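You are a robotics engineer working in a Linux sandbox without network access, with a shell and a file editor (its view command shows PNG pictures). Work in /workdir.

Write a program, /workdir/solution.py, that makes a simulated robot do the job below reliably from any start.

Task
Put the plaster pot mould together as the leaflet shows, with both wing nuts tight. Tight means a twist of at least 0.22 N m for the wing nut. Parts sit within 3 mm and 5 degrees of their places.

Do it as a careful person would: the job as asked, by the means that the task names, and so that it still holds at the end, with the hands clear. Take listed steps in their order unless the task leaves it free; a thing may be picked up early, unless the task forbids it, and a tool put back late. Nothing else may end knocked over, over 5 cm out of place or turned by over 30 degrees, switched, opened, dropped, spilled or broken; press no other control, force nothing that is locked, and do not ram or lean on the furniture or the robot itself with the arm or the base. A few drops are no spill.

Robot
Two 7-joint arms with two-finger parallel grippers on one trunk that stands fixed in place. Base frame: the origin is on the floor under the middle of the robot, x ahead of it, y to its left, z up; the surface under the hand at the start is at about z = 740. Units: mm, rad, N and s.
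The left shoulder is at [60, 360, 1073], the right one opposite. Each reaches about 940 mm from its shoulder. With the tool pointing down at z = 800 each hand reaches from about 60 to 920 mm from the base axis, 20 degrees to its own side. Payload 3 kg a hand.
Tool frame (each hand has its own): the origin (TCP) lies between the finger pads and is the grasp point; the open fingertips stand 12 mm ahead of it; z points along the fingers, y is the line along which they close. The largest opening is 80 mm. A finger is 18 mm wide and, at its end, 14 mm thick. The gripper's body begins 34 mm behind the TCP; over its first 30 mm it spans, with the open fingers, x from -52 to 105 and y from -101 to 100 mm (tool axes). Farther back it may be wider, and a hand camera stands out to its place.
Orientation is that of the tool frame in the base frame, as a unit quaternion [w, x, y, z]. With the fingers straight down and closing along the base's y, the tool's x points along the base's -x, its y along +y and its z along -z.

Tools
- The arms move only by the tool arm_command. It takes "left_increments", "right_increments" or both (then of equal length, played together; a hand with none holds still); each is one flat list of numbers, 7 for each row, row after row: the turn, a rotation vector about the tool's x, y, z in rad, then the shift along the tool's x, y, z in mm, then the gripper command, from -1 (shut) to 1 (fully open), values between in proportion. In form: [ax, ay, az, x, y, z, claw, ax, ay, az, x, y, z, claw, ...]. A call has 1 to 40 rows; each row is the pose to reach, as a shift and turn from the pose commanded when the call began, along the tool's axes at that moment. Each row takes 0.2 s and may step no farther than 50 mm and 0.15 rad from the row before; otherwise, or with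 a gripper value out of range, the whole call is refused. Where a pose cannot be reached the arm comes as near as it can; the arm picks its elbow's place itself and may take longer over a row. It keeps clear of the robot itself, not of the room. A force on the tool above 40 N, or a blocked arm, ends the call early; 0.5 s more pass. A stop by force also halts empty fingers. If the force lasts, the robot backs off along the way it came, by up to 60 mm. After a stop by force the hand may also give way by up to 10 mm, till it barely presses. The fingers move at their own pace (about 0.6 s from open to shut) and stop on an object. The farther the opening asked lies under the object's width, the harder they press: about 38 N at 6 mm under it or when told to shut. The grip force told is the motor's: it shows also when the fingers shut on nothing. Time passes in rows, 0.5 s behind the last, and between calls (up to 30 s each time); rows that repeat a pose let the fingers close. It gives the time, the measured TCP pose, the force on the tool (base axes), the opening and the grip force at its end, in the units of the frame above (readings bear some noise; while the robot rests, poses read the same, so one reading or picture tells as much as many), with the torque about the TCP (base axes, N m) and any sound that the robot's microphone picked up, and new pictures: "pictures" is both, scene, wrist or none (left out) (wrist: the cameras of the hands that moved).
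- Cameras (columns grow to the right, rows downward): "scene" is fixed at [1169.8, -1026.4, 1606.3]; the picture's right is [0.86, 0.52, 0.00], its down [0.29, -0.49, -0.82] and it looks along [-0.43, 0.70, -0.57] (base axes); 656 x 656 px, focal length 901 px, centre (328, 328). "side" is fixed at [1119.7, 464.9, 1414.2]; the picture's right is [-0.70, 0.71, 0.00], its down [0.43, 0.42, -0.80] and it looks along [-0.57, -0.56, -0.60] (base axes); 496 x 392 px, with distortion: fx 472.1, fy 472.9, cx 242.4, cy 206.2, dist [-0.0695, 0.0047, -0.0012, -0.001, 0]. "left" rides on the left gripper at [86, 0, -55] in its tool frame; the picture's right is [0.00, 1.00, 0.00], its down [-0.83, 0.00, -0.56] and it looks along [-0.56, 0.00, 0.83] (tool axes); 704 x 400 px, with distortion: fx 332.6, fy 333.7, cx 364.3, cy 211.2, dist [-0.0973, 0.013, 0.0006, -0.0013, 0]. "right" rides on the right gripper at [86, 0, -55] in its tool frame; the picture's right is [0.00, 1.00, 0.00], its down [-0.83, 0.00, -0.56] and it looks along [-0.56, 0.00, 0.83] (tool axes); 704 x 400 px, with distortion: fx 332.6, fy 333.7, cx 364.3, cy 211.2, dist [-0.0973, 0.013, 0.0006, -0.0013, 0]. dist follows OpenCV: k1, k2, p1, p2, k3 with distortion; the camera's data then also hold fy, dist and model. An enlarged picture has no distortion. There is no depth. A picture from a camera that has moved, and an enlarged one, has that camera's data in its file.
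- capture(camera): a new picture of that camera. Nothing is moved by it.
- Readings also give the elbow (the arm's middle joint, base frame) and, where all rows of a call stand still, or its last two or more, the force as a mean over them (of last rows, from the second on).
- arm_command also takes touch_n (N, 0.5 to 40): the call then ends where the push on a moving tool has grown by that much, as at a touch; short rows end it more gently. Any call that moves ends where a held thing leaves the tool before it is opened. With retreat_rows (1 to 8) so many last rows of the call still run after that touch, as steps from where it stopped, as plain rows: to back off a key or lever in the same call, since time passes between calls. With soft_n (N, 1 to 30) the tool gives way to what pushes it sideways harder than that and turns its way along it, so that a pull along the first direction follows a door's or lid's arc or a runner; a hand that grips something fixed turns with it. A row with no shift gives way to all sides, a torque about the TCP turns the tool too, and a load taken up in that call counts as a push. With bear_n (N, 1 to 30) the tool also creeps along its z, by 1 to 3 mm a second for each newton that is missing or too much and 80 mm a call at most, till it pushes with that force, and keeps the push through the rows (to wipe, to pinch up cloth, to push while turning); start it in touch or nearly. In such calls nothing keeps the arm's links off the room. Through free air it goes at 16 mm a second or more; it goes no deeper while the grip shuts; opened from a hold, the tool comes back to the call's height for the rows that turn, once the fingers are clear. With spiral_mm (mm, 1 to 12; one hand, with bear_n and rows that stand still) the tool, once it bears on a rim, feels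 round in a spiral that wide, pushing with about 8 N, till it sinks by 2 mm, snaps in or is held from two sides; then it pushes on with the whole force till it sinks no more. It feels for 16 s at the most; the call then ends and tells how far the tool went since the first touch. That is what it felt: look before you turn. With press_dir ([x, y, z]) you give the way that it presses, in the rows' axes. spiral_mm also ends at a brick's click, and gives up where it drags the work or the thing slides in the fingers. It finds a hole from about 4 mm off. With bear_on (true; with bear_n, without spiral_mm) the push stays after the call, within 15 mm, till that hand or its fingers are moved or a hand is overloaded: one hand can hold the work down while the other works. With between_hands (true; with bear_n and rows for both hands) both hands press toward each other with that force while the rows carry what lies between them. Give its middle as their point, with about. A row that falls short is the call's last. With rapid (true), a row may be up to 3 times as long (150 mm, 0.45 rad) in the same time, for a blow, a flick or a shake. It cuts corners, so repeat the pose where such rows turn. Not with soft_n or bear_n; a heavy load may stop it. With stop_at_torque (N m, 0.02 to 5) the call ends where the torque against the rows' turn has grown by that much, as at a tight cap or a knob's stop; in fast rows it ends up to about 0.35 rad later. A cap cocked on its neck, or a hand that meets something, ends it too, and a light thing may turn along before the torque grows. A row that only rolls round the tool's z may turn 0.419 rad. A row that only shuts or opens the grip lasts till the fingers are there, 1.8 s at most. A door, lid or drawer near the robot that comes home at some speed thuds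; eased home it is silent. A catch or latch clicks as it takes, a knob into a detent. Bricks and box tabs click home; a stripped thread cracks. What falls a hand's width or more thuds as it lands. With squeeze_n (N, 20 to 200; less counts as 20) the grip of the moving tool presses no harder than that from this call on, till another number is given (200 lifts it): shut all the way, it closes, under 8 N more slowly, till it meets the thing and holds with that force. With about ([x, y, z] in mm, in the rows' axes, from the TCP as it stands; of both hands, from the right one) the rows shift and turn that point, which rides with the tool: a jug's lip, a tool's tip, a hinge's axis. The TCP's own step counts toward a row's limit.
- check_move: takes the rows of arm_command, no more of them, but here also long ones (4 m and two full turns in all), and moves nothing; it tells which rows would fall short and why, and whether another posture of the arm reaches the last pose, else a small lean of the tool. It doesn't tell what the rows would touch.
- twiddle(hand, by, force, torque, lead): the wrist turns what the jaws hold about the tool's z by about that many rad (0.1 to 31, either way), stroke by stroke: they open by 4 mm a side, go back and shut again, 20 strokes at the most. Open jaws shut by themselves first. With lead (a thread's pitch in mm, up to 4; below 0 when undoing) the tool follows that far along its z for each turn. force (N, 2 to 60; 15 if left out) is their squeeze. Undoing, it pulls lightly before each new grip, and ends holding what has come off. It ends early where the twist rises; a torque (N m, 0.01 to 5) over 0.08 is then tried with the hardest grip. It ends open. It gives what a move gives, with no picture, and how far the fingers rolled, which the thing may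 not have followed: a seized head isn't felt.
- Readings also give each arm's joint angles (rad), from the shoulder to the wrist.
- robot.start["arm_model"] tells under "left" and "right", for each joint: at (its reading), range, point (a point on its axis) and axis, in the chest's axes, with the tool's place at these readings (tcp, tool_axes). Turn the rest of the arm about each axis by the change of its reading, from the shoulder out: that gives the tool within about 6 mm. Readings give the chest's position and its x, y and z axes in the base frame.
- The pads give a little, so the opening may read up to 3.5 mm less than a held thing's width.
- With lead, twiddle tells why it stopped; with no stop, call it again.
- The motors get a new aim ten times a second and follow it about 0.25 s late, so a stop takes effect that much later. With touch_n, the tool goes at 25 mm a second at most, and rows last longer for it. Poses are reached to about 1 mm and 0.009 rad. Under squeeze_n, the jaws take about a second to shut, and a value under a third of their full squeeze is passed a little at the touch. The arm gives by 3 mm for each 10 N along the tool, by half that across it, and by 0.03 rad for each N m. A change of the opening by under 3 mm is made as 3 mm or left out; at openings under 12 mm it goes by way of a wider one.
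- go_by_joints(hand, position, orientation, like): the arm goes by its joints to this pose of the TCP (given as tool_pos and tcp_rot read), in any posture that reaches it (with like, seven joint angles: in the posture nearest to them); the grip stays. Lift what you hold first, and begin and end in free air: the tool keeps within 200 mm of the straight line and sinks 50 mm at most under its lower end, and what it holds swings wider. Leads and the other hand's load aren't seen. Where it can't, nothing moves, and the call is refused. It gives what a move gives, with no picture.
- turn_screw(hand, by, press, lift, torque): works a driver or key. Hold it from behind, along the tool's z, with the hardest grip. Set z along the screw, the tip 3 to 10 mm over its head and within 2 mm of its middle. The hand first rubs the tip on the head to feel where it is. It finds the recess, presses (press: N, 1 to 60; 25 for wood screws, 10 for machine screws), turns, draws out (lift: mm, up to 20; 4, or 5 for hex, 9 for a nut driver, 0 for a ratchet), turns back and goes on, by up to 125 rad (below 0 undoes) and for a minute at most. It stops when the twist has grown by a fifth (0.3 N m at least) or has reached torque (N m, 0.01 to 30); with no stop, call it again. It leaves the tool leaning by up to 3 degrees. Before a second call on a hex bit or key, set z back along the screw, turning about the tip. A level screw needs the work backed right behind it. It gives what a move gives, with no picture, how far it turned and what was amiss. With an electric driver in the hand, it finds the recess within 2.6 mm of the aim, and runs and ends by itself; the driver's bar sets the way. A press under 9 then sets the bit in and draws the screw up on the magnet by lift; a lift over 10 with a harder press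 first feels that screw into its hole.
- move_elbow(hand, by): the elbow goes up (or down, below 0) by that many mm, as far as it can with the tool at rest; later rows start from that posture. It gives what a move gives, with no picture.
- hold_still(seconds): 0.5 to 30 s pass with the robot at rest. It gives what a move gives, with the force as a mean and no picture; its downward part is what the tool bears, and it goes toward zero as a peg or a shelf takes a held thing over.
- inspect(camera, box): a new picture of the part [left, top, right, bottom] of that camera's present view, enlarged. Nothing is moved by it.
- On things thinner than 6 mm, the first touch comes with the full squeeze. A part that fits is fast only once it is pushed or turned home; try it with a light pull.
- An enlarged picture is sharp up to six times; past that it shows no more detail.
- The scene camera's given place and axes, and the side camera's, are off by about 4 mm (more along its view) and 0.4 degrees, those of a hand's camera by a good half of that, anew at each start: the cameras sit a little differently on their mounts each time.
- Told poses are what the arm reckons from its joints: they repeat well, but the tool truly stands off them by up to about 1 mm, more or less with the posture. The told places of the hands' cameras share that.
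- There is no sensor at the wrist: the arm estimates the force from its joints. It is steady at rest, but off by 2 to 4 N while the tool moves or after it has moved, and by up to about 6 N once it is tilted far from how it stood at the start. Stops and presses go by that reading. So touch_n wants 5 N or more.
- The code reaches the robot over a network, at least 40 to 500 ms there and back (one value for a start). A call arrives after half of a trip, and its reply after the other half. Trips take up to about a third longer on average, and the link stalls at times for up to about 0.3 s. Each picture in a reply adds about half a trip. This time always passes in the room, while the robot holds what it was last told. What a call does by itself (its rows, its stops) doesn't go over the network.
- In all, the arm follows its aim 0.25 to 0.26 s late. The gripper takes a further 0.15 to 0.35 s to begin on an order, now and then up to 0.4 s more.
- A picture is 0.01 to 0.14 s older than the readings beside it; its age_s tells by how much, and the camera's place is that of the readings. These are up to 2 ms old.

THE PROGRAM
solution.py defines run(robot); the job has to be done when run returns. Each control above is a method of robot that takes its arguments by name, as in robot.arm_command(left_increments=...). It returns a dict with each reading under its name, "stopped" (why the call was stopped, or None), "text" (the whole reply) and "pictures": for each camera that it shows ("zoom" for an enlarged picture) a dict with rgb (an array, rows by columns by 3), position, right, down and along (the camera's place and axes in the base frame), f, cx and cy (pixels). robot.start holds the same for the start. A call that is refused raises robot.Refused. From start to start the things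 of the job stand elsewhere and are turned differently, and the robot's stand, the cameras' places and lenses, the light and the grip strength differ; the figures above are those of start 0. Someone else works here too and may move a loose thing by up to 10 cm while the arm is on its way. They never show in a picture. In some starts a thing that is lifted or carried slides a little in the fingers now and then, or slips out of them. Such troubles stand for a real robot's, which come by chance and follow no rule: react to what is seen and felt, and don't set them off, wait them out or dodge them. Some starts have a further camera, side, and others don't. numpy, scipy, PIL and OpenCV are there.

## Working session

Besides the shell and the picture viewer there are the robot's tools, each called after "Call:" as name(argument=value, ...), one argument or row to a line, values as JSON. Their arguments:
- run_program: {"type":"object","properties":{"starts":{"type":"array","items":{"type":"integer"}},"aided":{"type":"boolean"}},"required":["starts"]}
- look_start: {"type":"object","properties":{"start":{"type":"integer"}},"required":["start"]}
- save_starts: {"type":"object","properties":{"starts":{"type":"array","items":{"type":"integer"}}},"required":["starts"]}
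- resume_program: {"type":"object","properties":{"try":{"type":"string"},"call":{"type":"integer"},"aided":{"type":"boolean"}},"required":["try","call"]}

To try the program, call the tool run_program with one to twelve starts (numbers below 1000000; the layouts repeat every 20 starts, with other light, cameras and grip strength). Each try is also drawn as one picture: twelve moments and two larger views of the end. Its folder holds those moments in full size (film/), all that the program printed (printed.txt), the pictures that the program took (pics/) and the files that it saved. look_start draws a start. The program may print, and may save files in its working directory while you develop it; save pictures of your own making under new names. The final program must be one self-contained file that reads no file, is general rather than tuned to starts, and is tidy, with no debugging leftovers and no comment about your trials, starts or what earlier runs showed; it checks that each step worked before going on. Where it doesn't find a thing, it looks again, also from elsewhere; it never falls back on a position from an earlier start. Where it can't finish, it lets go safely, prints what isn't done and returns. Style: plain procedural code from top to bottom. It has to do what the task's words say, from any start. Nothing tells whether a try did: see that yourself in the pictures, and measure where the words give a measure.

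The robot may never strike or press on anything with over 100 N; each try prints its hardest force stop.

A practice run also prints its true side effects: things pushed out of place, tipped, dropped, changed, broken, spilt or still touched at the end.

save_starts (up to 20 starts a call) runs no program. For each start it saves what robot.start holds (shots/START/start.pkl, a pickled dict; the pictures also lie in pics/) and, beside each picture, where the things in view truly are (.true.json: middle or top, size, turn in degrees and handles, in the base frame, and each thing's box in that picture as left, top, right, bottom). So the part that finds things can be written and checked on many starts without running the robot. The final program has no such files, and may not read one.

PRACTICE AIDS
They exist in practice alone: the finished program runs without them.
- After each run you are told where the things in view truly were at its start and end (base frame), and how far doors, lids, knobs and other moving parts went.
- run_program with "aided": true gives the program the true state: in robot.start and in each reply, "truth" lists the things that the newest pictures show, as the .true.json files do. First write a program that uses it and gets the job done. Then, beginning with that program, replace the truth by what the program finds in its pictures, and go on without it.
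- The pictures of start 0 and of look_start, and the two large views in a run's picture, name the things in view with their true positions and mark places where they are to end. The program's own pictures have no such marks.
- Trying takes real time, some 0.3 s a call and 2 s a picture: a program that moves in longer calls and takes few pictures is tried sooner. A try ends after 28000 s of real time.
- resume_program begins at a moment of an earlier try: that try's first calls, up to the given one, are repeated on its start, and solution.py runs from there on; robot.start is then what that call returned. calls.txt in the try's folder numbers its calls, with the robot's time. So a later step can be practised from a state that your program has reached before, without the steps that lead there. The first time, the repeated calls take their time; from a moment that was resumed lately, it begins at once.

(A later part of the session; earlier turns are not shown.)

```bash
cd /workdir && cat src/37_search.py src/40_plan.py
```

```text
# ---------------------------------------------------------------- searching the pictures

# Each kind's colour against the table's, as logarithms of red/green, blue/green and green, and how much it varies.
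PLASTER, BOARD = ((0.19, -0.19, 0.45), (0.08, 0.08, 0.25)), ((0.32, -0.41, 0.22), (0.06, 0.07, 0.22))
TINTS = {"table": ((0, 0, 0), (0.09, 0.09, 0.6)), "floor": ((0.3, -0.3, -1.1), (0.2, 0.2, 0.4)),
         "leaflet": ((0.2, -0.2, 0.2), (0.08, 0.08, 0.5)),
         "block board": BOARD, "rail board": BOARD, "base": ((0.42, -0.4, -0.2), (0.06, 0.08, 0.2)),
         "plate": ((-0.33, -0.48, 0.1), (0.14, 0.12, 0.4)), "foot": PLASTER, "side": PLASTER,
         "pin": ((0.35, -0.8, 0.05), (0.15, 0.18, 0.6)), "nut": ((0.14, -0.14, -0.2), (0.12, 0.13, 0.5))}
CONTRARY = {"leaflet": {"table": 2, "floor": 2}, "block board": {"base": 1}, "rail board": {"base": 1, "plate": 1}}

# The turns from upright in which each kind can come to rest, the likeliest first.
QUARTER = np.pi / 2
RESTS = {"foot": [0 * X, X * QUARTER, Y * QUARTER], "pin": [0 * X, Y * QUARTER, Y * np.pi],
         "side": [0 * X, X * QUARTER, -X * QUARTER, Y * QUARTER, -Y * QUARTER],
         "nut": [0 * X, X * 1.69, X * 2.11, Y * 0.87, X * np.pi]}

# Further turns in which a nut is found: lying with one wing tip down, or leaning on an edge.
SLUMPS = {"nut": [rotation_of(turn(X * 1.69) @ turn(Z * k * 0.24)) for k in BOTH]
                 + [turn(Z * heading)[:3, 0] * 0.55 for heading in (0, 0.8, -0.8)]}


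def table_tint(views):
    """The table's colour as one camera sees it."""
    tints = np.vstack([view["tint"][::8, ::8].reshape(-1, 3) for view in views])
    blueness = tints[:, 1] - tints[:, 0]
    return np.median(tints[blueness > np.percentile(blueness, 35)], axis=0)


def resemblance(view, kind):
    """For each pixel how like a kind's its colour is, from 0 to 1."""
    mean, spread = np.array(TINTS[kind], np.float32)
    alike = np.exp(-0.5 * np.square((view["tint"] - cell["tint"][view["hand"]] - mean) / spread).sum(2))
    return np.maximum(alike, (view["smooth"].min(2) > 235) & (TINTS[kind] is PLASTER))


def covered(view, things, border=0):
    """The pixels at which these things are to be seen."""
    mask = np.zeros(view["size"][::-1], np.uint8)
    for thing in things:
        for solid in MODELS[thing["kind"]]["pieces"]:
            corners = pixels_of(view, carry(thing["pose"], solid)).clip(-3e4, 3e4).astype(np.int32)
            cv2.fillConvexPoly(mask, cv2.convexHull(corners), 1)
    return cv2.dilate(mask, np.ones((2 * border + 1,) * 2, np.uint8)) > 0


def traits_of(view, kind, blur, known):
    """For each pixel: the direction of the edges near it as a doubled angle, how well its colour suits the kind, and 1."""
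    across, down = (cv2.Sobel(view["smooth"], cv2.CV_32F, *order, scale=1 / 8) for order in ((1, 0), (0, 1)))
    xx, yy, xy = (across ** 2).sum(2), (down ** 2).sum(2), (across * down).sum(2)
    colour = resemblance(view, kind)
    if kind == "nut":
        colour *= 2 * cv2.GaussianBlur((xx + yy) / (xx + yy + 100), (0, 0), 2)
    for other, weight in CONTRARY.get(kind, {}).items():
        colour -= weight * resemblance(view, other)
    traits = np.dstack([(xx - yy) / (xx + yy + 50), 2 * xy / (xx + yy + 50), colour.clip(-2, 1)]).astype(np.float32)
    traits[covered(view, known, 2)] = 0, 0, -2 * (kind == "leaflet")
    sigma = blur * view["f"] / (view["camera"][2, 3] - TABLE)
    traits = cv2.GaussianBlur(traits, (0, 0), sigma) * [0.6 * sigma + 0.5, 0.6 * sigma + 0.5, 1]
    return np.dstack([traits, np.ones(colour.shape)]).astype(np.float32)


def sample(view, image, points):
    """The image's values where rows of points show, zero where they don't, and their pixels."""
    lens = np.column_stack([np.eye(3, 2) * view["f"], [*view["middle"], 1]])
    pixels = cv2.perspectiveTransform(np.ascontiguousarray(points, np.float32), lens @ inverse(view["camera"])[:3])
    return cv2.remap(image, pixels, None, cv2.INTER_NEAREST), pixels


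def template_of(kind, rest):
    """Points on a resting thing: on the edges it shows from above, just ahead along them, in its colour, not in its colour."""
    pose = standing(kind, rest, [600, 0, TABLE], 0)
    above = {"camera": shift([600, 0, 3000]) @ DOWN, "f": 2260, "middle": np.full(2, 500), "size": np.full(2, 1000), "blinds": []}
    points, _, normals, lengths = edges_in_view(MODELS[kind], pose, above, most=2000)
    chosen = np.searchsorted(np.cumsum(lengths), (np.arange(64) + 0.5) * lengths.sum() / 64)
    groups = [points[chosen], points[chosen] + np.column_stack([normals[chosen, ::-1], np.zeros(64)])]
    heights = np.full(MAP_SIZE, TABLE)
    cells, tops = tops_of({"kind": kind, "pose": pose})
    heights[cells] = np.maximum(tops, TABLE)
    apart = cv2.distanceTransform((heights == TABLE).astype(np.uint8), cv2.DIST_L2, 3)
    raised = (heights > TABLE + BOARD_TOP + 1) & ("board" in kind)
    for region in ((apart == 0) & ~raised, raised | ((apart > 7) & (apart < 9))):
        spots = np.column_stack([np.argwhere(region) + MAP_CORNER, heights[region]])
        groups.append(spots[np.random.default_rng(0).choice(len(spots), 32)])
    return carry(inverse(pose), np.vstack(groups))


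def agreement(poses, template, views, traits):
    """How well the views bear out each pose of a template."""
    points = spread_over(poses, template)
    flat = np.ptp(points[0, :, 2]) < 29
    sums = np.zeros((len(poses), 128, 2), np.float32)
    for view, image in zip(views, traits):
        near = np.flatnonzero(sample(view, image, points[:, :64:8])[0][..., 3].any(1))
        if len(near):
            values, pixels = sample(view, image, points[near])
            x, y = (pixels[:, 64:128, k] - pixels[:, :64, k] for k in range(2))
            along = (values[:, :64, 0] * (y * y - x * x) - values[:, :64, 1] * 2 * x * y) / (x * x + y * y + 1e-6)
            values[:, 64:128, 2], values[:, 64:128, 3] = along.clip(-0.2, 1), values[:, :64, 3]
            sums[near] += values[:, 64:, 2:]
    return sum(weight * part[..., 0].mean(1) / (part[..., 1].mean(1) + 0.4)
               for weight, part in zip((1, 0.7, -0.7 * flat), np.split(sums, (64, 96), axis=1)))


def likely_spots(kind, views, traits, ground, around, within, step):
    """The spots on the table, a step apart, at which the colours speak most for a thing of the kind."""
    radius = MODELS[kind]["radius"]
    spots = np.stack(np.meshgrid(*(np.arange(-far, far, step) + middle for middle, far in zip(around, within))), -1)
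    levels = ground[cells_under(spots)]
    points = np.dstack([spots, levels + min(MODELS[kind]["centre"][2], 15)]).astype(np.float32)
    sums = sum(sample(view, image, points)[0] for view, image in zip(views, traits))
    free = (levels < TABLE + 120) & (cell["clutter"][cells_under(spots)] == TABLE)
    suits, edged = (ndimage.gaussian_filter(free * image / (sums[..., 3] + 0.3), 0.33 * radius / step)
                    for image in (sums[..., 2].clip(0), np.hypot(sums[..., 0], sums[..., 1])))
    if kind in PLACES:
        suits *= (0.1 + edged) * suits / (ndimage.maximum_filter(suits, int(2 * radius / step)) + 1e-6)
    return spots.reshape(-1, 2)[np.argsort(-suits, axis=None)[:900]]


def search(kind, views, known, around=(660, 0), within=(380, 620), tries=8):
    """Poses in which the views show a thing of a kind, apart from the known things; the most credible first."""
    model, loose = MODELS[kind], kind in PLACES
    step = 2.2 + model["radius"] / 22
    ground = heights_of([thing for thing in known if thing["kind"] not in PLACES or "place" in thing])
    bearers = [thing for thing in known if "place" in thing and MODELS[thing["kind"]]["radius"] > 2 * model["radius"]]
    hiding = [thing for thing in known if not loose or thing["kind"] in (*PLACES, "leaflet") and not any(thing is b for b in bearers)]
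    if kind == "leaflet":
        views = [dict(view, smooth=np.dstack([60 * resemblance(view, "table")] * 3)) for view in views]
    traits = [traits_of(view, kind, 0.45 * step, hiding) for view in views]
    spots = likely_spots(kind, views, traits, ground, around, within, step)
    under = model["skin"][::len(model["skin"]) // 80]
    count = int(2.5 * model["radius"] / step) * 2
    poses, scores, templates = [], [], []
    for rank, rest in enumerate(RESTS.get(kind, [0 * X]) + SLUMPS.get(kind, [])):
        template, doubt = template_of(kind, rest), 0.04 * rank if rank < 5 else 0.08
        for yaw in np.arange(count) * 2 * np.pi / count:
            batch = np.tile(standing(kind, rest, np.zeros(3), yaw), (len(spots), 1, 1))
            batch[:, :2, 3] += spots
            points = spread_over(batch, under)
            beneath = ground[cells_under(0.8 * points + 0.2 * points.mean(1, keepdims=True))]
            batch[:, 2, 3] += (beneath - points[..., 2]).max(1).clip(TABLE) if loose else TABLE
            poses.append(batch)
            scores.append(agreement(batch, template, views, traits) - doubt)
            templates += [(template, doubt)] * len(spots)
    poses, scores, found = np.vstack(poses), np.concatenate(scores), []
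    middles = spread_over(poses, model["centre"][None])[:, 0]
    if kind == "leaflet":
        turned_away = (poses[:, :2, 1] * (middles[:, :2] - around)).sum(1) < 0
        scores[turned_away] = -1
    for _ in range(tries):
        best = scores.argmax()
        thing = {"kind": kind, "pose": poses[best]}
        showing = [view for view in views if inside(view, pixels_of(view, outline_of(thing))).any()]
        template, doubt = templates[best]
        pose, quality = fit(model, poses[best], showing, step, neighbours_of(thing, known), LOOSE if loose else STANDING)
        if not loose:
            slid = np.array([pose @ shift([x, y, 0]) for x in range(-80, 81, 8) for y in range(-80, 81, 8)])
            pose, quality = fit(model, slid[agreement(slid, template, views, traits).argmax()], showing, 8,
                                neighbours_of(thing, known), STANDING)
        found.append((quality + agreement(pose[None], template, views, traits)[0] - doubt, pose))
        near = np.linalg.norm(middles - middles[best], axis=1) < 0.5 * model["radius"] + 5
        twins = np.array(spins_of(poses[best], SPINS[kind]))[:, :3, :3]
        scores[near] -= 0.04
        scores[np.flatnonzero(near)[np.einsum("nij,kij->nk", poses[near, :3, :3], twins).max(1) > 2.5]] = -1
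    return sorted(found, key=lambda result: -result[0])


def map_clutter(views):
    """Marks where the views show neither the table nor a known thing as a heap to keep clear of."""
    spots = np.moveaxis(np.mgrid[:MAP_SIZE[0]:2, :MAP_SIZE[1]:2], 0, 2) + MAP_CORNER
    points = np.dstack([spots, np.full(spots.shape[:2], TABLE)]).astype(np.float32)
    warmth = np.full(spots.shape[:2], np.nan)
    for view in views:
        tint = view["tint"] - cell["tint"][view["hand"]]
        values = sample(view, np.float32(tint[..., 0] - tint[..., 1]) * ~covered(view, cell["things"], 6), points)[0]
        warmth = np.fmin(warmth, np.where(values == 0, np.nan, values))
    labels, count = ndimage.label(ndimage.binary_opening(warmth > 0.25, np.ones((11, 11))))
    heaps = np.isin(labels, 1 + np.flatnonzero(ndimage.mean(np.nan_to_num(warmth), labels, np.arange(count) + 1) > 0.42))
    depth = ndimage.distance_transform_edt(np.kron(ndimage.binary_fill_holes(heaps), np.ones((2, 2))))
    cell["clutter"] = (TABLE + np.minimum(12 + depth, 60) * (depth > 0)).astype(np.float32)


# ---------------------------------------------------------------- planning grips

FINGER_TIP, WING_SPAN = 12.3, 42.6

# Where the fingers may hold each kind: the point between them, the line along which they close, the width there,
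# how far the fingertips may reach past the point, and what speaks against the place.
HOLDS = {
    "foot": [((x, 0, 13), Y, 58, (4, 8), (x / 45) ** 2) for x in range(-45, 46, 15)]
            + [((k * 28, y, 11), Z, 22, (4, 8), 0.5) for k in BOTH for y in (-14, 0, 14)],
    "pin": [((0, 0, 21), Y, 12, (-1, 0, 3, 6), 0)],
    "side": [((0, 14.5, 34), Y, 29, (4, 8), 0)]
            + [((k * CAVITY_X, 21.75, 36), Y, 14.5, (4,), 1.5) for k in BOTH]
            + [((k * 49, 14.5, z), Y, 29, (4, 8), 2.0) for k in BOTH for z in (20, 32)]
            + [((k * 30, y, 23), Z, 46, (4, 8), 0.5) for k in BOTH for y in (12, 21)],
    "plate": [((x, 0, 6), Y, 58, (1, 3.8), (x / 25) ** 2) for x in range(-30, 31, 15)],
    "nut": [((0, 0, 5.5), Y, 19, (3.2,), 0), ((0, 0, 12.5), X, WING_SPAN, (1.5, 3.5, 5.5), 0.5),
            ((0, 0, 7.5), Z, 15, (-2, 1, 4), 3.0)],
}

# The turns from upright in which a part may be stood on the table between two grips,
# and the leans from which it rocks back upright when it is let go.
STANDS = {"foot": [0 * X, Y * QUARTER], "pin": [0 * X, Y * QUARTER], "side": [0 * X, Y * QUARTER, -Y * QUARTER],
          "plate": [0 * X], "nut": [0 * X, X * 1.69]}
ROCKS = {"nut": [X * 0.3, Y * 0.3, X * 0.55, Y * 0.55]}
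GOAL, START = -1, -2


def gap_between(model, points):
    near = points[((points > model["low"] - 3) & (points < model["high"] + 3)).all(1)]
    return distance_to(model, near).min(initial=3.0)


def grips_on(kind):
    """All tool poses, in a part's own frame, that hold it with the pads alone; with their widths and costs."""
    if kind not in cell["grips"]:
        model, grips = MODELS[kind], []
        for point, closing, width, bites, cost in HOLDS[kind]:
            for angle in np.arange(48) * np.pi / 24:
                along = turn(closing * angle)[:3, :3] @ (X if closing[2] else -Z)
                for way, bite in ((way, bite) for way in BOTH for bite in bites):
                    tool = shift(point - (FINGER_TIP - bite) * along)
                    tool[:3, :3] = np.column_stack([np.cross(way * closing, along), way * closing, along])
                    fingers = np.vstack([finger_points(tool[None], width + gap)[0] for gap in (1, 9)])
                    if gap_between(model, fingers) > 0 and gap_between(model, carry(tool, HAND["skin"])) > 2.9:
                        grips.append((tool, width, cost + 0.2 * (max(bites) - bite)))
        cell["grips"][kind] = [np.array(column) for column in zip(*grips)]
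    return cell["grips"][kind]


def spins_of(pose, count):
    return [pose @ turn(Z * 2 * np.pi * k / count) for k in range(count)]


def likenesses(kind, pose):
    """The poses in which a part can't be told from one in this pose."""
    if kind == "pin":
        level = np.arctan2(pose[2, 1], pose[2, 0])
        return spins_of(pose @ turn(Z * level), 24 if abs(pose[2, 2]) > 0.88 else 2)
    return spins_of(pose, 1 if kind == "side" else 2)


def standing(kind, turned, place, yaw):
    """The pose of a part that is turned from upright and stands with its middle over a place."""
    pose = turn(Z * yaw) @ turn(turned) @ shift(-MODELS[kind]["centre"])
    return shift(place - Z * carry(pose, MODELS[kind]["corners"])[:, 2].min()) @ pose


def levelled(kind, pose):
    """The nearest pose with the same middle in which a part could rest on level ground."""
    rests = [turn(rest) for rest in RESTS.get(kind, [0 * X])]
    turns = [turn_onto(like[:3, :3] @ rest[2, :3], Z) for like in likenesses(kind, pose) for rest in rests]
    return turn_about(carry(pose, MODELS[kind]["centre"]), min(turns, key=np.linalg.norm)) @ pose


def free_places(thing, maps):
    """Level places on the table or a board with room for a part and the hand round it, well spread out."""
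    kernel = np.ones((2 * int(MODELS[thing["kind"]]["radius"]) + 25,) * 2, np.uint8)
    highest, lowest = cv2.dilate(maps[0], kernel), cv2.erode(maps[0], kernel)
    room = ndimage.distance_transform_edt(maps[0] < TABLE + BOARD_TOP + 5)
    spots = np.mgrid[450:801:10, -420:421:10].reshape(2, -1).T
    cells = cells_under(spots)
    level = (highest[cells] - lowest[cells] < 1.5) & (highest[cells] < TABLE + BOARD_TOP + 3)
    worth = room[cells].clip(0, 110) - 0.25 * np.linalg.norm(spots - (middle_of(thing)[:2] + [600, 0]) / 2, axis=1)
    places = []
    for spot in np.column_stack([spots, maps[0][cells]])[level][np.argsort(-worth[level])]:
        if len(places) < 8 and all(np.linalg.norm(spot - place) > 90 for place in places):
            places.append(spot)
    return places


def stations_of(thing, goals, maps):
    """The poses in which a part may be taken up, let go on its way, and left for good.

    Each comes with what speaks against it, and with START, GOAL or the number of the pose that the part settles in.
    """
    kind = thing["kind"]
    stations = [(start, 12 * angle_between(pose, start), START)
                for pose in likenesses(kind, thing["pose"]) for start in (pose, levelled(kind, pose))]
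    for place in free_places(thing, maps):
        for yaw in np.arange(12) * np.pi / 6:
            upright = len(stations)
            for k, turned in enumerate(STANDS[kind] + ROCKS.get(kind, [])):
                stations.append((standing(kind, turned, place, yaw), 3.5 + 0.7 * k, upright + k * (k < len(STANDS[kind]))))
    return [np.array(column) for column in zip(*stations, *((goal, 0, GOAL) for goal in goals))]


def cheapest_way(costs, settled):
    """Up to three moves, each as hand, station, next station and grip, that take a part to a goal at least cost."""
    onward, stages, way = np.full(len(settled), np.inf), [], []
    for _ in range(3):
        leaving = costs + np.select([settled == START, settled == GOAL], [np.inf, 0], onward[settled])[:, None]
        taking = costs + leaving.min(1, keepdims=True)
        onward = taking.min((0, 2))
        stages.append((taking, leaving))
    station = np.where(settled == START, onward, np.inf).argmin()
    while station != GOAL and np.isfinite(onward[station]):
        taking, leaving = stages.pop()
        side, grip = np.unravel_index(taking[:, station].argmin(), taking[:, station].shape)
        way.append((side, station, leaving[side, :, grip].argmin(), grip))
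        station = settled[way[-1][2]]
    return way


def sight_blocked(hand, tools, point, maps):
    """For each tool pose whether something stands between the hand's camera and a point."""
    rays = np.linspace((tools @ cell["mount"][hand])[:, :3, 3], point, 50, axis=1)[:, :40]
    return gaps_under(rays, maps, (4,))[0] < 0


def plan_move(thing, goals):
    """The best move that takes a part to one of its goals, or on toward them; None if there is none."""
    maps = height_maps(without=thing)
    grips, widths, grip_costs = grips_on(thing["kind"])
    poses, drawbacks, settled = stations_of(thing, goals, maps)
    tools = poses[:, None] @ grips
    costs = np.array([effort_of(hand, tools.reshape(-1, 4, 4)).reshape(len(poses), -1) + 0.4 * (hand != cell["busy"])
                      for hand in HANDS]) + drawbacks[:, None] + grip_costs / 2
    if thing["kind"] == "nut":
        costs[:, -len(goals):, (grips[:, 2, 2] > -0.999) | (widths > 20)] = np.inf
    checked = set()
    while way := cheapest_way(costs, settled):
        unchecked = {(move[0], station) for move in way for station in move[1:3]} - checked
        checked |= unchecked
        for side, station in unchecked:
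            some = np.flatnonzero(np.isfinite(costs[side, station]))
            costs[side, station, some] += crowding_of(HANDS[side], tools[station, some], widths[some], maps)
            if thing["kind"] == "pin":
                costs[side, station, some] += 2 * sight_blocked(HANDS[side], tools[station, some], poses[station, :3, 3] + 15 * Z, maps)
        if not unchecked:
            side, start, end, grip = way[0]
            if not within_reach(HANDS[side], tools[[start], grip]):
                costs[side, start, grip] = np.inf
            elif not within_reach(HANDS[side], tools[[start, end], grip]):
                costs[side, end, grip] = np.inf
            else:
                return {"hand": HANDS[side], "start": poses[start], "end": poses[end], "grip": grips[grip],
                        "width": widths[grip], "final": len(way) == 1}
    return None


def plan_drag(thing):
    """The hand, tool pose, width and shift with which to drag a part into the open; None if there are none.

    A small part is pinched anyhow; a large one, for which the width is 0, goes under the tips of the shut fingers.
    """
    maps, skin = height_maps(without=thing), carry(thing["pose"], MODELS[thing["kind"]]["skin"])
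    ground, small = skin[:, 2].min(), MODELS[thing["kind"]]["radius"] < 30
    room = ndimage.distance_transform_edt(maps[0] < ground + 4).clip(0, 70)
    ways = np.array([turn(Z * heading)[:3, 0] * length for heading in np.arange(16) * np.pi / 8 for length in (35, 70)])
    swept = skin + ways[:, None, None] * np.array([0.3, 0.6, 1])[:, None, None]
    worth = (room[cells_under(swept)].mean(2) - 50 * (gaps_under(swept, maps, (0,))[0] < -4)).sum(1)
    way = ways[(worth - 0.5 * np.linalg.norm((middle_of(thing) + ways)[:, :2] - [600, 0], axis=1)).argmax()]
    tools, widths, drawbacks = [], [], []
    for yaw, pitch, offset in box(np.arange(24) * np.pi / 12, (-0.45, -0.2, 0, 0.25, 0.5, 0.8), range(-18, 19, 6)):
        local = carry(turn(-Z * yaw), skin - middle_of(thing))
        if (np.abs(local[:, 0] - offset) < 5).any():
            tool = turn(Z * yaw) @ shift(X * offset) @ DOWN @ turn(Y * pitch) @ shift(-Z * 8)
            height = (ground + 1.5 if small else skin[:, 2].max()) - carry(tool, FINGER["corners"])[:, 2].min()
            tools.append(shift([*middle_of(thing)[:2], height]) @ tool)
            widths.append(2 * np.abs(local[:, 1]).max() * small)
            drawbacks.append(abs(offset) / 3)
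    tools, widths = np.array(tools), np.array(widths)
    costs = np.array([effort_of(hand, tools) + drawbacks + crowding_of(hand, tools, widths, maps)
                      + crowding_of(hand, shift(way + 2 * Z) @ tools, widths, maps) for hand in HANDS])
    for side, best in zip(*np.unravel_index(np.argsort(costs, axis=None)[:8], costs.shape)):
        if np.isfinite(costs[side, best]) and within_reach(HANDS[side], [tools[best]]):
            return HANDS[side], tools[best], widths[best], way
    return None
```

```bash
cd /workdir && cat src/50_moves.py src/55_survey.py src/58_handling.py
```

```text
# ---------------------------------------------------------------- moving and looking

PARKED = {hand: shift([470, HANDED[hand] * 500, 1090]) @ DOWN for hand in HANDS}
SEEN = 0.3
LOOSE, STANDING = (5, 5, 3, 0.15, 0.15, 0.15), (8, 8, 0.7, 0.003, 0.003, 0.1)


def make_way(hand):
    """Parks the other hand, if that is the one at work."""
    if cell["busy"] not in (hand, None):
        travel(cell["busy"], PARKED[cell["busy"]], 80)
        cell["busy"] = None


def raise_elbow(hand):
    """Brings the elbow back up if the arm has let it swing out."""
    drop = postures_for(hand, tool_pose(hand)[None])["elbow"][0, 2] - cell["readings"][hand + "_elbow"][2]
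    if drop > 20:
        note("elbow", hand=hand, drop=drop, q=np.array(cell["readings"][hand + "_joint angles"]))
        call("move_elbow", hand=hand, by=float(drop))
        cell["aim"][hand] = tool_pose(hand)
        note("raised", hand=hand, q=np.array(cell["readings"][hand + "_joint angles"]), s=cell["readings"]["stopped"])


def travel(hand, goal, opening=None):
    """Takes a hand and its load to a pose, over everything on the table; the fingers open only once they are clear."""
    make_way(hand)
    cell["busy"] = hand
    raise_elbow(hand)
    before = cell["opening"][hand]
    opening = before if opening is None else opening
    load = carry(cell["grasp"], MODELS[cell["load"]["kind"]]["skin"]) if cell["load"] else None
    rise, onward = route(hand, aim_of(hand), goal, max(opening, opening_of(hand)), load, height_maps(cell["load"]))
    stopped = play(hand, rise + onward, [before] * len(rise) + [opening] * len(onward))
    if stopped:
        cell["headroom"] = min(cell["headroom"] + 12, 40)
    if stopped or np.linalg.norm(tool_pose(hand)[:3, 3] - goal[:3, 3]) > 8:
        note("travel", hand=hand, goal=goal[:3, 3], stopped=stopped, q=np.array(cell["readings"][hand + "_joint angles"]))
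        raise Setback(f"the {hand} hand didn't get where it was sent")
    raise_elbow(hand)


def viewpoints(point, distance, without=None, pitches=(-0.1, 0.2, 0.5)):
    """The hand best placed to look at a point, and two poses from which its camera sees it from different sides."""
    maps, all_maps = height_maps(without), height_maps()
    turns = np.array([turn(Z * yaw) @ DOWN @ turn(Y * pitch) for yaw in np.arange(12) * np.pi / 6 for pitch in pitches])
    pairs = []
    for hand in HANDS:
        cameras = turns @ cell["mount"][hand]
        sights = cameras[:, :3, 2]
        tools = turns.copy()
        tools[:, :3, 3] = point - cameras[:, :3, 3] - sights * distance
        lifts = lifts_for(hand, tools, 80, None, all_maps)
        tools[:, 2, 3] += lifts
        rays = point - sights[:, None] * np.linspace(30, distance, 60)[:, None]
        costs = effort_of(hand, tools) + lifts / 8 + 6 * (gaps_under(rays, maps, (4,))[0] < 0) + (hand != cell["busy"])
        apart = np.arccos(np.clip(sights @ sights.T, -1, 1))
        rolls = rolls_for(hand, tools)
        both = costs[:, None] + costs + 12 * (0.75 - apart).clip(0) + 0.5 * np.abs(rolls[:, None] - rolls)
        first, second = np.unravel_index(both.argmin(), both.shape)
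        pairs.append((both.min(), hand, [tools[first], tools[second]]))
    cost, hand, tools = min(pairs, key=lambda pair: pair[0])
    return hand, tools if np.isfinite(cost) else []


def middle_of(thing):
    return carry(thing["pose"], MODELS[thing["kind"]]["centre"])


def outline_of(thing):
    return carry(thing["pose"], MODELS[thing["kind"]]["corners"])


def neighbours_of(thing, things=None):
    """The models and poses of the things that may hide parts of this one."""
    return [(MODELS[other["kind"]], shift(-3 * Z * ("board" in other["kind"])) @ other["pose"])
            for other in (cell["things"] if things is None else things)
            if other is not thing and np.linalg.norm(middle_of(other) - middle_of(thing))
            < MODELS[other["kind"]]["radius"] + MODELS[thing["kind"]]["radius"] + 50]


def views_of(thing):
    """Two close views of a thing from different sides."""
    hand, tools = viewpoints(middle_of(thing), 150 + 1.3 * MODELS[thing["kind"]]["radius"], thing)
    views = []
    for tool in tools:
        travel(hand, tool, 80)
        views.append(take_view(hand, outline_of(thing), margin=14))
    return [view for view in views if view]


def put_at(thing, pose):
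    """Notes a thing's pose; if it belongs to the mould, the rest of the mould goes with it."""
    thing["pose"] = pose
    if "place" in thing:
        for member in cell["things"]:
            if "place" in member:
                member["pose"] = pose @ inverse(thing["place"]) @ member["place"]


def refit(thing, views, reach, spread, guesses=()):
    """Fits a thing to the views, from where it is thought to be and from the guesses. Tells whether they show it."""
    views = [view for view in views if view]
    fits = [fit(MODELS[thing["kind"]], pose, views, reach, neighbours_of(thing), spread)
            for pose in (thing["pose"], *guesses)]
    pose, quality = max(fits, key=lambda result: result[1] + 0.03 * (result is fits[0]))
    before = thing["pose"]
    if quality > SEEN:
        put_at(thing, pose)
    note("refit", thing, views, q=quality, by=pose[:3, 3] - before[:3, 3], all=np.array([f[1] for f in fits]))
    return quality > SEEN


def refit_mould(views, reach=3.5, moves=()):
    """Fits the base and what sits on it to the views, also as if it had made these moves. Tells whether they show it."""
    base, views = cell["base"], [view for view in views if view]
    members = [thing for thing in cell["things"] if "place" in thing and thing["kind"] not in ("pin", "nut")]
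    stage = tuple(thing["place"].tobytes() for thing in members)
    if stage not in cell["moulds"]:
        cell["moulds"][stage] = joined([(MODELS[thing["kind"]], thing["place"]) for thing in members])
    others = neighbours_of(base, [thing for thing in cell["things"] if not any(thing is member for member in members)])
    level = shift([*base["pose"][:2, 3], TABLE]) @ turn(Z * yaw_of(base["pose"]))
    fits = [fit(cell["moulds"][stage], move @ level, views, reach, others, (1.5, 1.5, 0.7, 0.003, 0.003, 0.012))
            for move in (np.eye(4), *moves)]
    pose, quality = max(fits, key=lambda result: result[1] + 0.03 * (result is fits[0]))
    note("mould", dict(base, pose=pose, model=cell["moulds"][stage], others=others), views, q=quality, by=pose[:3, 3] - base["pose"][:3, 3])
    if quality > SEEN:
        put_at(base, pose)
    return quality > SEEN


# ---------------------------------------------------------------- finding things

SURVEY_ROWS = ((490, 0.44), (660, 0.35), (720, -0.05))
TILE = box((-0.72, 0.72), (-0.57, 0.24), (1,)) * 400
CREDIBLE, CLEARLY = 0.7, {"pin": 0.42, "nut": 0.45}


def survey_poses(hand, sideways):
    """Tool poses high above the hand's half of the table, in the order of a round trip."""
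    return [shift([x, HANDED[hand] * y, 1060]) @ DOWN @ turn(Y * pitch)
            for y, rows in zip(sideways, (SURVEY_ROWS, SURVEY_ROWS[::-1])) for x, pitch in rows]


def tiles_from(hand, sideways):
    """Wide views of strips of the table that lie so far to the hand's side."""
    views = []
    for tool in survey_poses(hand, sideways):
        travel(hand, tool, 80)
        views.append(take_view(hand, carry(tool_pose(hand) @ cell["mount"][hand], TILE), margin=0))
    return views


def survey():
    """Calibrates the hand cameras and maps everything on the table."""
    views = []
    for hand in HANDS:
        for tool in survey_poses(hand, (420, 140))[1:]:
            travel(hand, tool, 80)
            if calibrate_camera(hand):
                break
        tiles = tiles_from(hand, (420, 140))
        cell["tint"][hand] = table_tint(tiles)
        views += tiles
    cell["clutter"][:] = TABLE
    for kinds in (("rail board", "block board", "base", "plate", "leaflet", "foot", "side", "side"),
                  ("pin", "pin", "nut", "nut")):
        for kind in kinds:
            merit, pose = search(kind, views, cell["things"], tries=8 if kind in PLACES else 4)[0]
            if kind not in PLACES:
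                pose[2, 3] = TABLE
            if kind in PLACES or kind == "base" or merit > CREDIBLE:
                cell["things"].append({"kind": kind, "pose": pose})
            note("survey", cell["things"][-1], merit=merit)
        map_clutter(views)
    cell["base"] = things_of("base")[0]
    cell["base"]["place"] = np.eye(4)


def things_of(kind):
    return [thing for thing in cell["things"] if thing["kind"] == kind]


def apart_from(thing):
    """The things that neither are this one nor go with it."""
    return [other for other in cell["things"] if other is not thing and not ("place" in thing and "place" in other)]


def perches_near(part):
    """Poses in which a part sits in a place on the base that is close by, or is caught askew in it."""
    places = [cell["base"]["pose"] @ place for place in PLACES[part["kind"]]]
    return [spin @ askew for place in places if np.linalg.norm((place - part["pose"])[:2, 3]) < 40
            for spin in spins_of(place, 7) for askew in (np.eye(4), shift(Z * 7) @ turn(X * 0.35))]


def jostled(model, poses, views, others):
    """The best fit from many turns of these poses, for a part that rests in none of the usual ways."""
    chance = np.random.default_rng(0)
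    fits = [fit(model, pose, views, 3, others, LOOSE) for pose in poses]
    for angle in (0.5, 0.5, 0.4, 0.4, 0.3, 0.3, 0.2, 0.2):
        fits = sorted(fits, key=lambda result: -result[1])[:4]
        if fits[0][1] > 0.5:
            break
        fits += [fit(model, turn_about(carry(pose, model["centre"]), chance.normal(0, angle, 3)) @ pose, views, 4, others,
                     (5, 5, 5, 0.3, 0.3, 0.3)) for pose, _ in fits for _ in range(8)]
    return max(fits, key=lambda result: result[1])[0]


def borne_out(thing, pose, views):
    """Whether each of the views by itself clearly shows a thing in about this pose."""
    shown = min(fit(MODELS[thing["kind"]], pose, [view], 1.5, neighbours_of(thing), (1, 1, 1, 0.02, 0.02, 0.02))[1] for view in views)
    note("close", dict(thing, pose=pose), views, shown=shown)
    return shown > CLEARLY.get(thing["kind"], 0.55)


def look_closely(thing):
    """Measures a thing's pose from two sides. Tells whether it is there."""
    kind, model, views = thing["kind"], MODELS[thing["kind"]], views_of(thing)
    if len(views) < 2:
        return False
    if kind == "base":
        pose = max((fit(model, shift([x, y, 0]) @ thing["pose"], views, 8, neighbours_of(thing), STANDING)
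                    for x in (0, -9, 9) for y in (0, -9, 9)), key=lambda result: result[1])[0]
        if not borne_out(thing, pose, views):
            return False
    else:
        poses = [pose for _, pose in search(kind, views, apart_from(thing), middle_of(thing)[:2], (16, 16), tries=6)]
        pose = poses[0]
        if not borne_out(thing, pose, views):
            pose = jostled(model, [*poses, thing["pose"], *perches_near(thing)], views, neighbours_of(thing))
            if not borne_out(thing, pose, views):
                return False
        gap = gaps_under(carry(pose, model["skin"]), {0: heights_of(apart_from(thing))}, (0,))[0]
        pose = shift(-Z * gap * (abs(gap) < 2.5)) @ pose
    put_at(thing, pose)
    return True


def lookouts(thing):
    """Sets of wide views, first of the strip where a thing last was, then twice of the whole table."""
    y = np.clip(middle_of(thing)[1], -450, 450)
    yield tiles_from(HANDS[int(y < 0)], (abs(y),)), (660, y), (380, 200)
    for sideways in ((420, 140), (290, 20)):
        yield [view for hand in HANDS for view in tiles_from(hand, sideways)], (660, 0), (380, 620)


def locate(thing):
    """Measures where a thing is; if it isn't where it was, looks for it from elsewhere."""
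    before = thing["pose"]
    if look_closely(thing):
        return
    for views, around, within in lookouts(thing):
        tried = []
        for merit, pose in search(thing["kind"], views, apart_from(thing), around, within):
            note("candidate", dict(thing, pose=pose), merit=merit)
            if merit > 0.8 * CREDIBLE and len(tried) < 3 and all(np.linalg.norm(pose[:3, 3] - place) > 25 for place in tried):
                tried.append(pose[:3, 3])
                put_at(thing, min(spins_of(pose, SPINS[thing["kind"]]), key=lambda spin: angle_between(spin, before)))
                if look_closely(thing):
                    return
    raise Unfinished(f"the {thing['kind']} is nowhere to be seen")


# ---------------------------------------------------------------- taking and placing

# How each kind comes to its place: two offsets from it at which the hand looks, and one from which it feels its way.
APPROACHES = {"foot": [(0, 0, 100), (0, 0, 14), (0, 0, 10)], "pin": [(0, 0, 85), (0, 0, 18), (0, 0, 14)],
              "side": [(0, 4, 75), (0, 4, 14), (0, 0.7, 7)], "plate": [(0, 60, 45), (0, 0, 30), (0, 0, 23)],
              "nut": [(0, 0, 35), (0, 0, 7), (0, 0, 3)]}


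def way_out(tool):
    """The direction nearest to straight up in which the fingers slide off what is between them."""
    return unit(Z - tool[:3, 1] * tool[2, 1])


def widest_opening(hand, tool, width, thing):
    """The opening, as generous as the things around allow, with which to come down on a part."""
    maps = height_maps(without=thing)
    slacks = [slack for slack in (10, 7, 4.5) if width + 2 * slack <= 80]
    crowding = [crowding_of(hand, tool[None], np.array([width]), maps, slack)[0] for slack in slacks]
    return width + 2 * slacks[int(np.argmin(crowding)) if np.isfinite(crowding[-1]) else -1]


def draw_off(hand, opening):
    """Opens the fingers so far and draws them off what they held."""
    cell["load"] = None
    set_opening(hand, opening)
    glide(hand, shift(way_out(aim_of(hand)) * 30) @ aim_of(hand), step=8, rest=0)


def let_go(hand):
    draw_off(hand, widest_opening(hand, tool_pose(hand), cell["move"]["width"], cell["load"]))


def take(part, move):
    """Grips a part as the move says and lifts it."""
    hand, width = move["hand"], move["width"]
    part["pose"] = min(likenesses(part["kind"], part["pose"]), key=lambda pose: angle_between(pose, move["start"]))
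    tool = move["start"] @ move["grip"]
    grip, opening = inverse(part["pose"]) @ tool, widest_opening(hand, tool, width, part)
    travel(hand, shift(way_out(tool) * 45) @ tool, opening)
    view = take_view(hand, outline_of(part), margin=8)
    height = part["pose"][2, 3]
    if view and not refit(part, [view], 3, (1, 1, 0.3, 0.005, 0.005, 0.02)):
        raise Setback(f"the {part['kind']} is no longer where it was")
    tool = shift(Z * (height - part["pose"][2, 3])) @ part["pose"] @ grip
    settle_at(hand, shift(way_out(tool) * 30) @ tool)
    # The tip of a lying nut's wing rests on the ground, so the fingertips have to go right down to that.
    deeper = 3.5 * (width == WING_SPAN)
    short = press_to(hand, shift(-Z * deeper) @ tool, step=4) - deeper
    if short < 2.5:
        set_opening(hand, 0)
    note("gripped", hand=hand, short=short, width=width)
    if short >= 2.5 or not -5 < opening_of(hand) - width < 2 + width / 20:
        draw_off(hand, opening)
        raise Setback(f"the fingers missed the {part['kind']}")
    cell.update(load=part, move=move, grasp=inverse(tool_pose(hand)) @ part["pose"])
    glide(hand, shift(Z * 20) @ aim_of(hand), step=7, rest=0)


def drag_clear(part, hand, tool, width, way):
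    """Drags a part over the table, between the fingers if it has a width, else under their tips."""
    opening = width and widest_opening(hand, tool, width, part)
    travel(hand, shift(Z * 35) @ tool, opening)
    press_to(hand, tool if width else shift(-Z * 20) @ tool, step=4)
    start = aim_of(hand)
    if start[2, 3] > tool[2, 3] + 6:
        draw_off(hand, opening)
        raise Setback(f"the fingers don't get down to the {part['kind']}")
    if width:
        play(hand, [start] * 20, np.linspace(opening, 0, 20))
        glide(hand, shift(way + 2 * Z) @ start, step=5, touch_n=12)
    else:
        play(hand, straight(shift(-Z * 2.5) @ start, shift(way - Z * 2.5) @ start, 4) + [shift(way + Z) @ start])
    note("dragged", hand=hand, width=width, way=way, by=(tool_pose(hand) - start)[:3, 3])
    part["pose"] = shift((tool_pose(hand) - start)[:3, 3] * [1, 1, 0]) @ part["pose"]
    draw_off(hand, opening)


def tool_for(pose):
    """Where the tool must be for the held part to have this pose."""
    return pose @ inverse(cell["grasp"])


def measure_load(hand, view):
    """Sees how the part lies in the hand, where it may have turned or slid. Tells whether the view shows it."""
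    part, tool = cell["load"], tool_pose(hand)
    guesses = [tool @ shift(Z * slide) @ turn(Y * pivot) @ inverse(cell["move"]["grip"])
               for slide in (0, 5, 10) for pivot in (-0.25, 0, 0.25)]
    if part["kind"] == "nut":
        guesses += [part["pose"] @ turn(Z * k * 0.45) for k in BOTH]
    shown = refit(part, [view], 4, (2, 2, 2, 0.05, 0.05, 0.05), guesses)
    cell["grasp"] = inverse(tool) @ part["pose"]
    return shown


def set_down(hand, pose):
    """Stands the held part on the table in this pose."""
    travel(hand, tool_for(shift(Z * 25) @ pose))
    if measure_load(hand, take_view(hand, outline_of(cell["load"]), margin=12)):
        settle_at(hand, tool_for(shift(Z * 8) @ pose))
    short = press_to(hand, tool_for(shift(-Z * 3) @ pose), force=6, step=2)
    note("down", cell["load"], hand=hand, short=short)
    if short > 16:
        raise Setback("something is in the way on the table")
    let_go(hand)


def bring_over(hand, place, first=False):
    """Brings the held part over its place, high up at first and then close, and sees part and mould in one picture."""
    part = cell["load"]
    offset = APPROACHES[part["kind"]][0 if first else 1]
    (travel if first else settle_at)(hand, tool_for(cell["base"]["pose"] @ place @ shift(offset)))
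    around = carry(cell["base"]["pose"] @ place, box((-25, 25), (-25, 25), (-8, 0)))
    view = take_view(hand, np.vstack([outline_of(part), around]), margin=10)
    if not measure_load(hand, view) and first:
        raise Setback(f"the {part['kind']} isn't to be seen in the fingers")
    if not refit_mould([view], 4 if first else 2) and first:
        raise Setback("the mould is no longer where it was")


def lower_into(hand, place):
    """Lowers the held part into its place till it touches. Gives how far above its place it then is."""
    part, pose = cell["load"], cell["base"]["pose"] @ place
    settle_at(hand, tool_for(pose @ shift(APPROACHES[part["kind"]][2])))
    press_to(hand, tool_for(shift(-Z * 1.5) @ pose), step=2.5)
    note("touch", hand=hand, off=part["pose"][:3, 3] - pose[:3, 3])
    return part["pose"][2, 3] - pose[2, 3]


def seat(hand, place):
    """Puts the held part into its place on the base, feeling for the way in if it catches."""
    part = cell["load"]
    bring_over(hand, place, first=True)
    for attempt in range(3):
        bring_over(hand, place)
        high = lower_into(hand, place)
        if attempt and high > 1.7:
            before = tool_pose(hand)
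            play(hand, [aim_of(hand)] * 2, bear_n=8, spiral_mm=3, press_dir=[float(n) for n in -before[2, :3]])
            high -= before[2, 3] - tool_pose(hand)[2, 3]
            note("spiral", hand=hand, high=high)
        if high < 1.7:
            return
        glide(hand, shift(Z * max(APPROACHES[part["kind"]][1][2] - high, 3)) @ aim_of(hand), step=5)
    raise Setback(f"the {part['kind']} doesn't go into its place")


def misplacement(part, place):
    """How far a part is from a place on the base, as a share of what is still right."""
    there = cell["base"]["pose"] @ place
    apart = np.linalg.norm(middle_of(part) - carry(there, MODELS[part["kind"]]["centre"]))
    turned = lean_of(part["pose"]) if part["kind"] == "pin" else angle_between(part["pose"], there)
    return max(apart / 2.2, turned / 0.07)


def sits_right(part, place):
    """Looks whether a part that was let go sits in its place; if so, it belongs to the mould from now on."""
    views = views_of(part)
    shown = refit(part, views, 3, (2, 2, 2, 0.03, 0.03, 0.03))
    refit_mould(views)
    note("sits", part, off=(inverse(cell["base"]["pose"] @ place) @ part["pose"])[:3, 3], share=misplacement(part, place))
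    if shown and misplacement(part, place) < 1:
        part.update(place=place, pose=cell["base"]["pose"] @ place)
    return "place" in part
```

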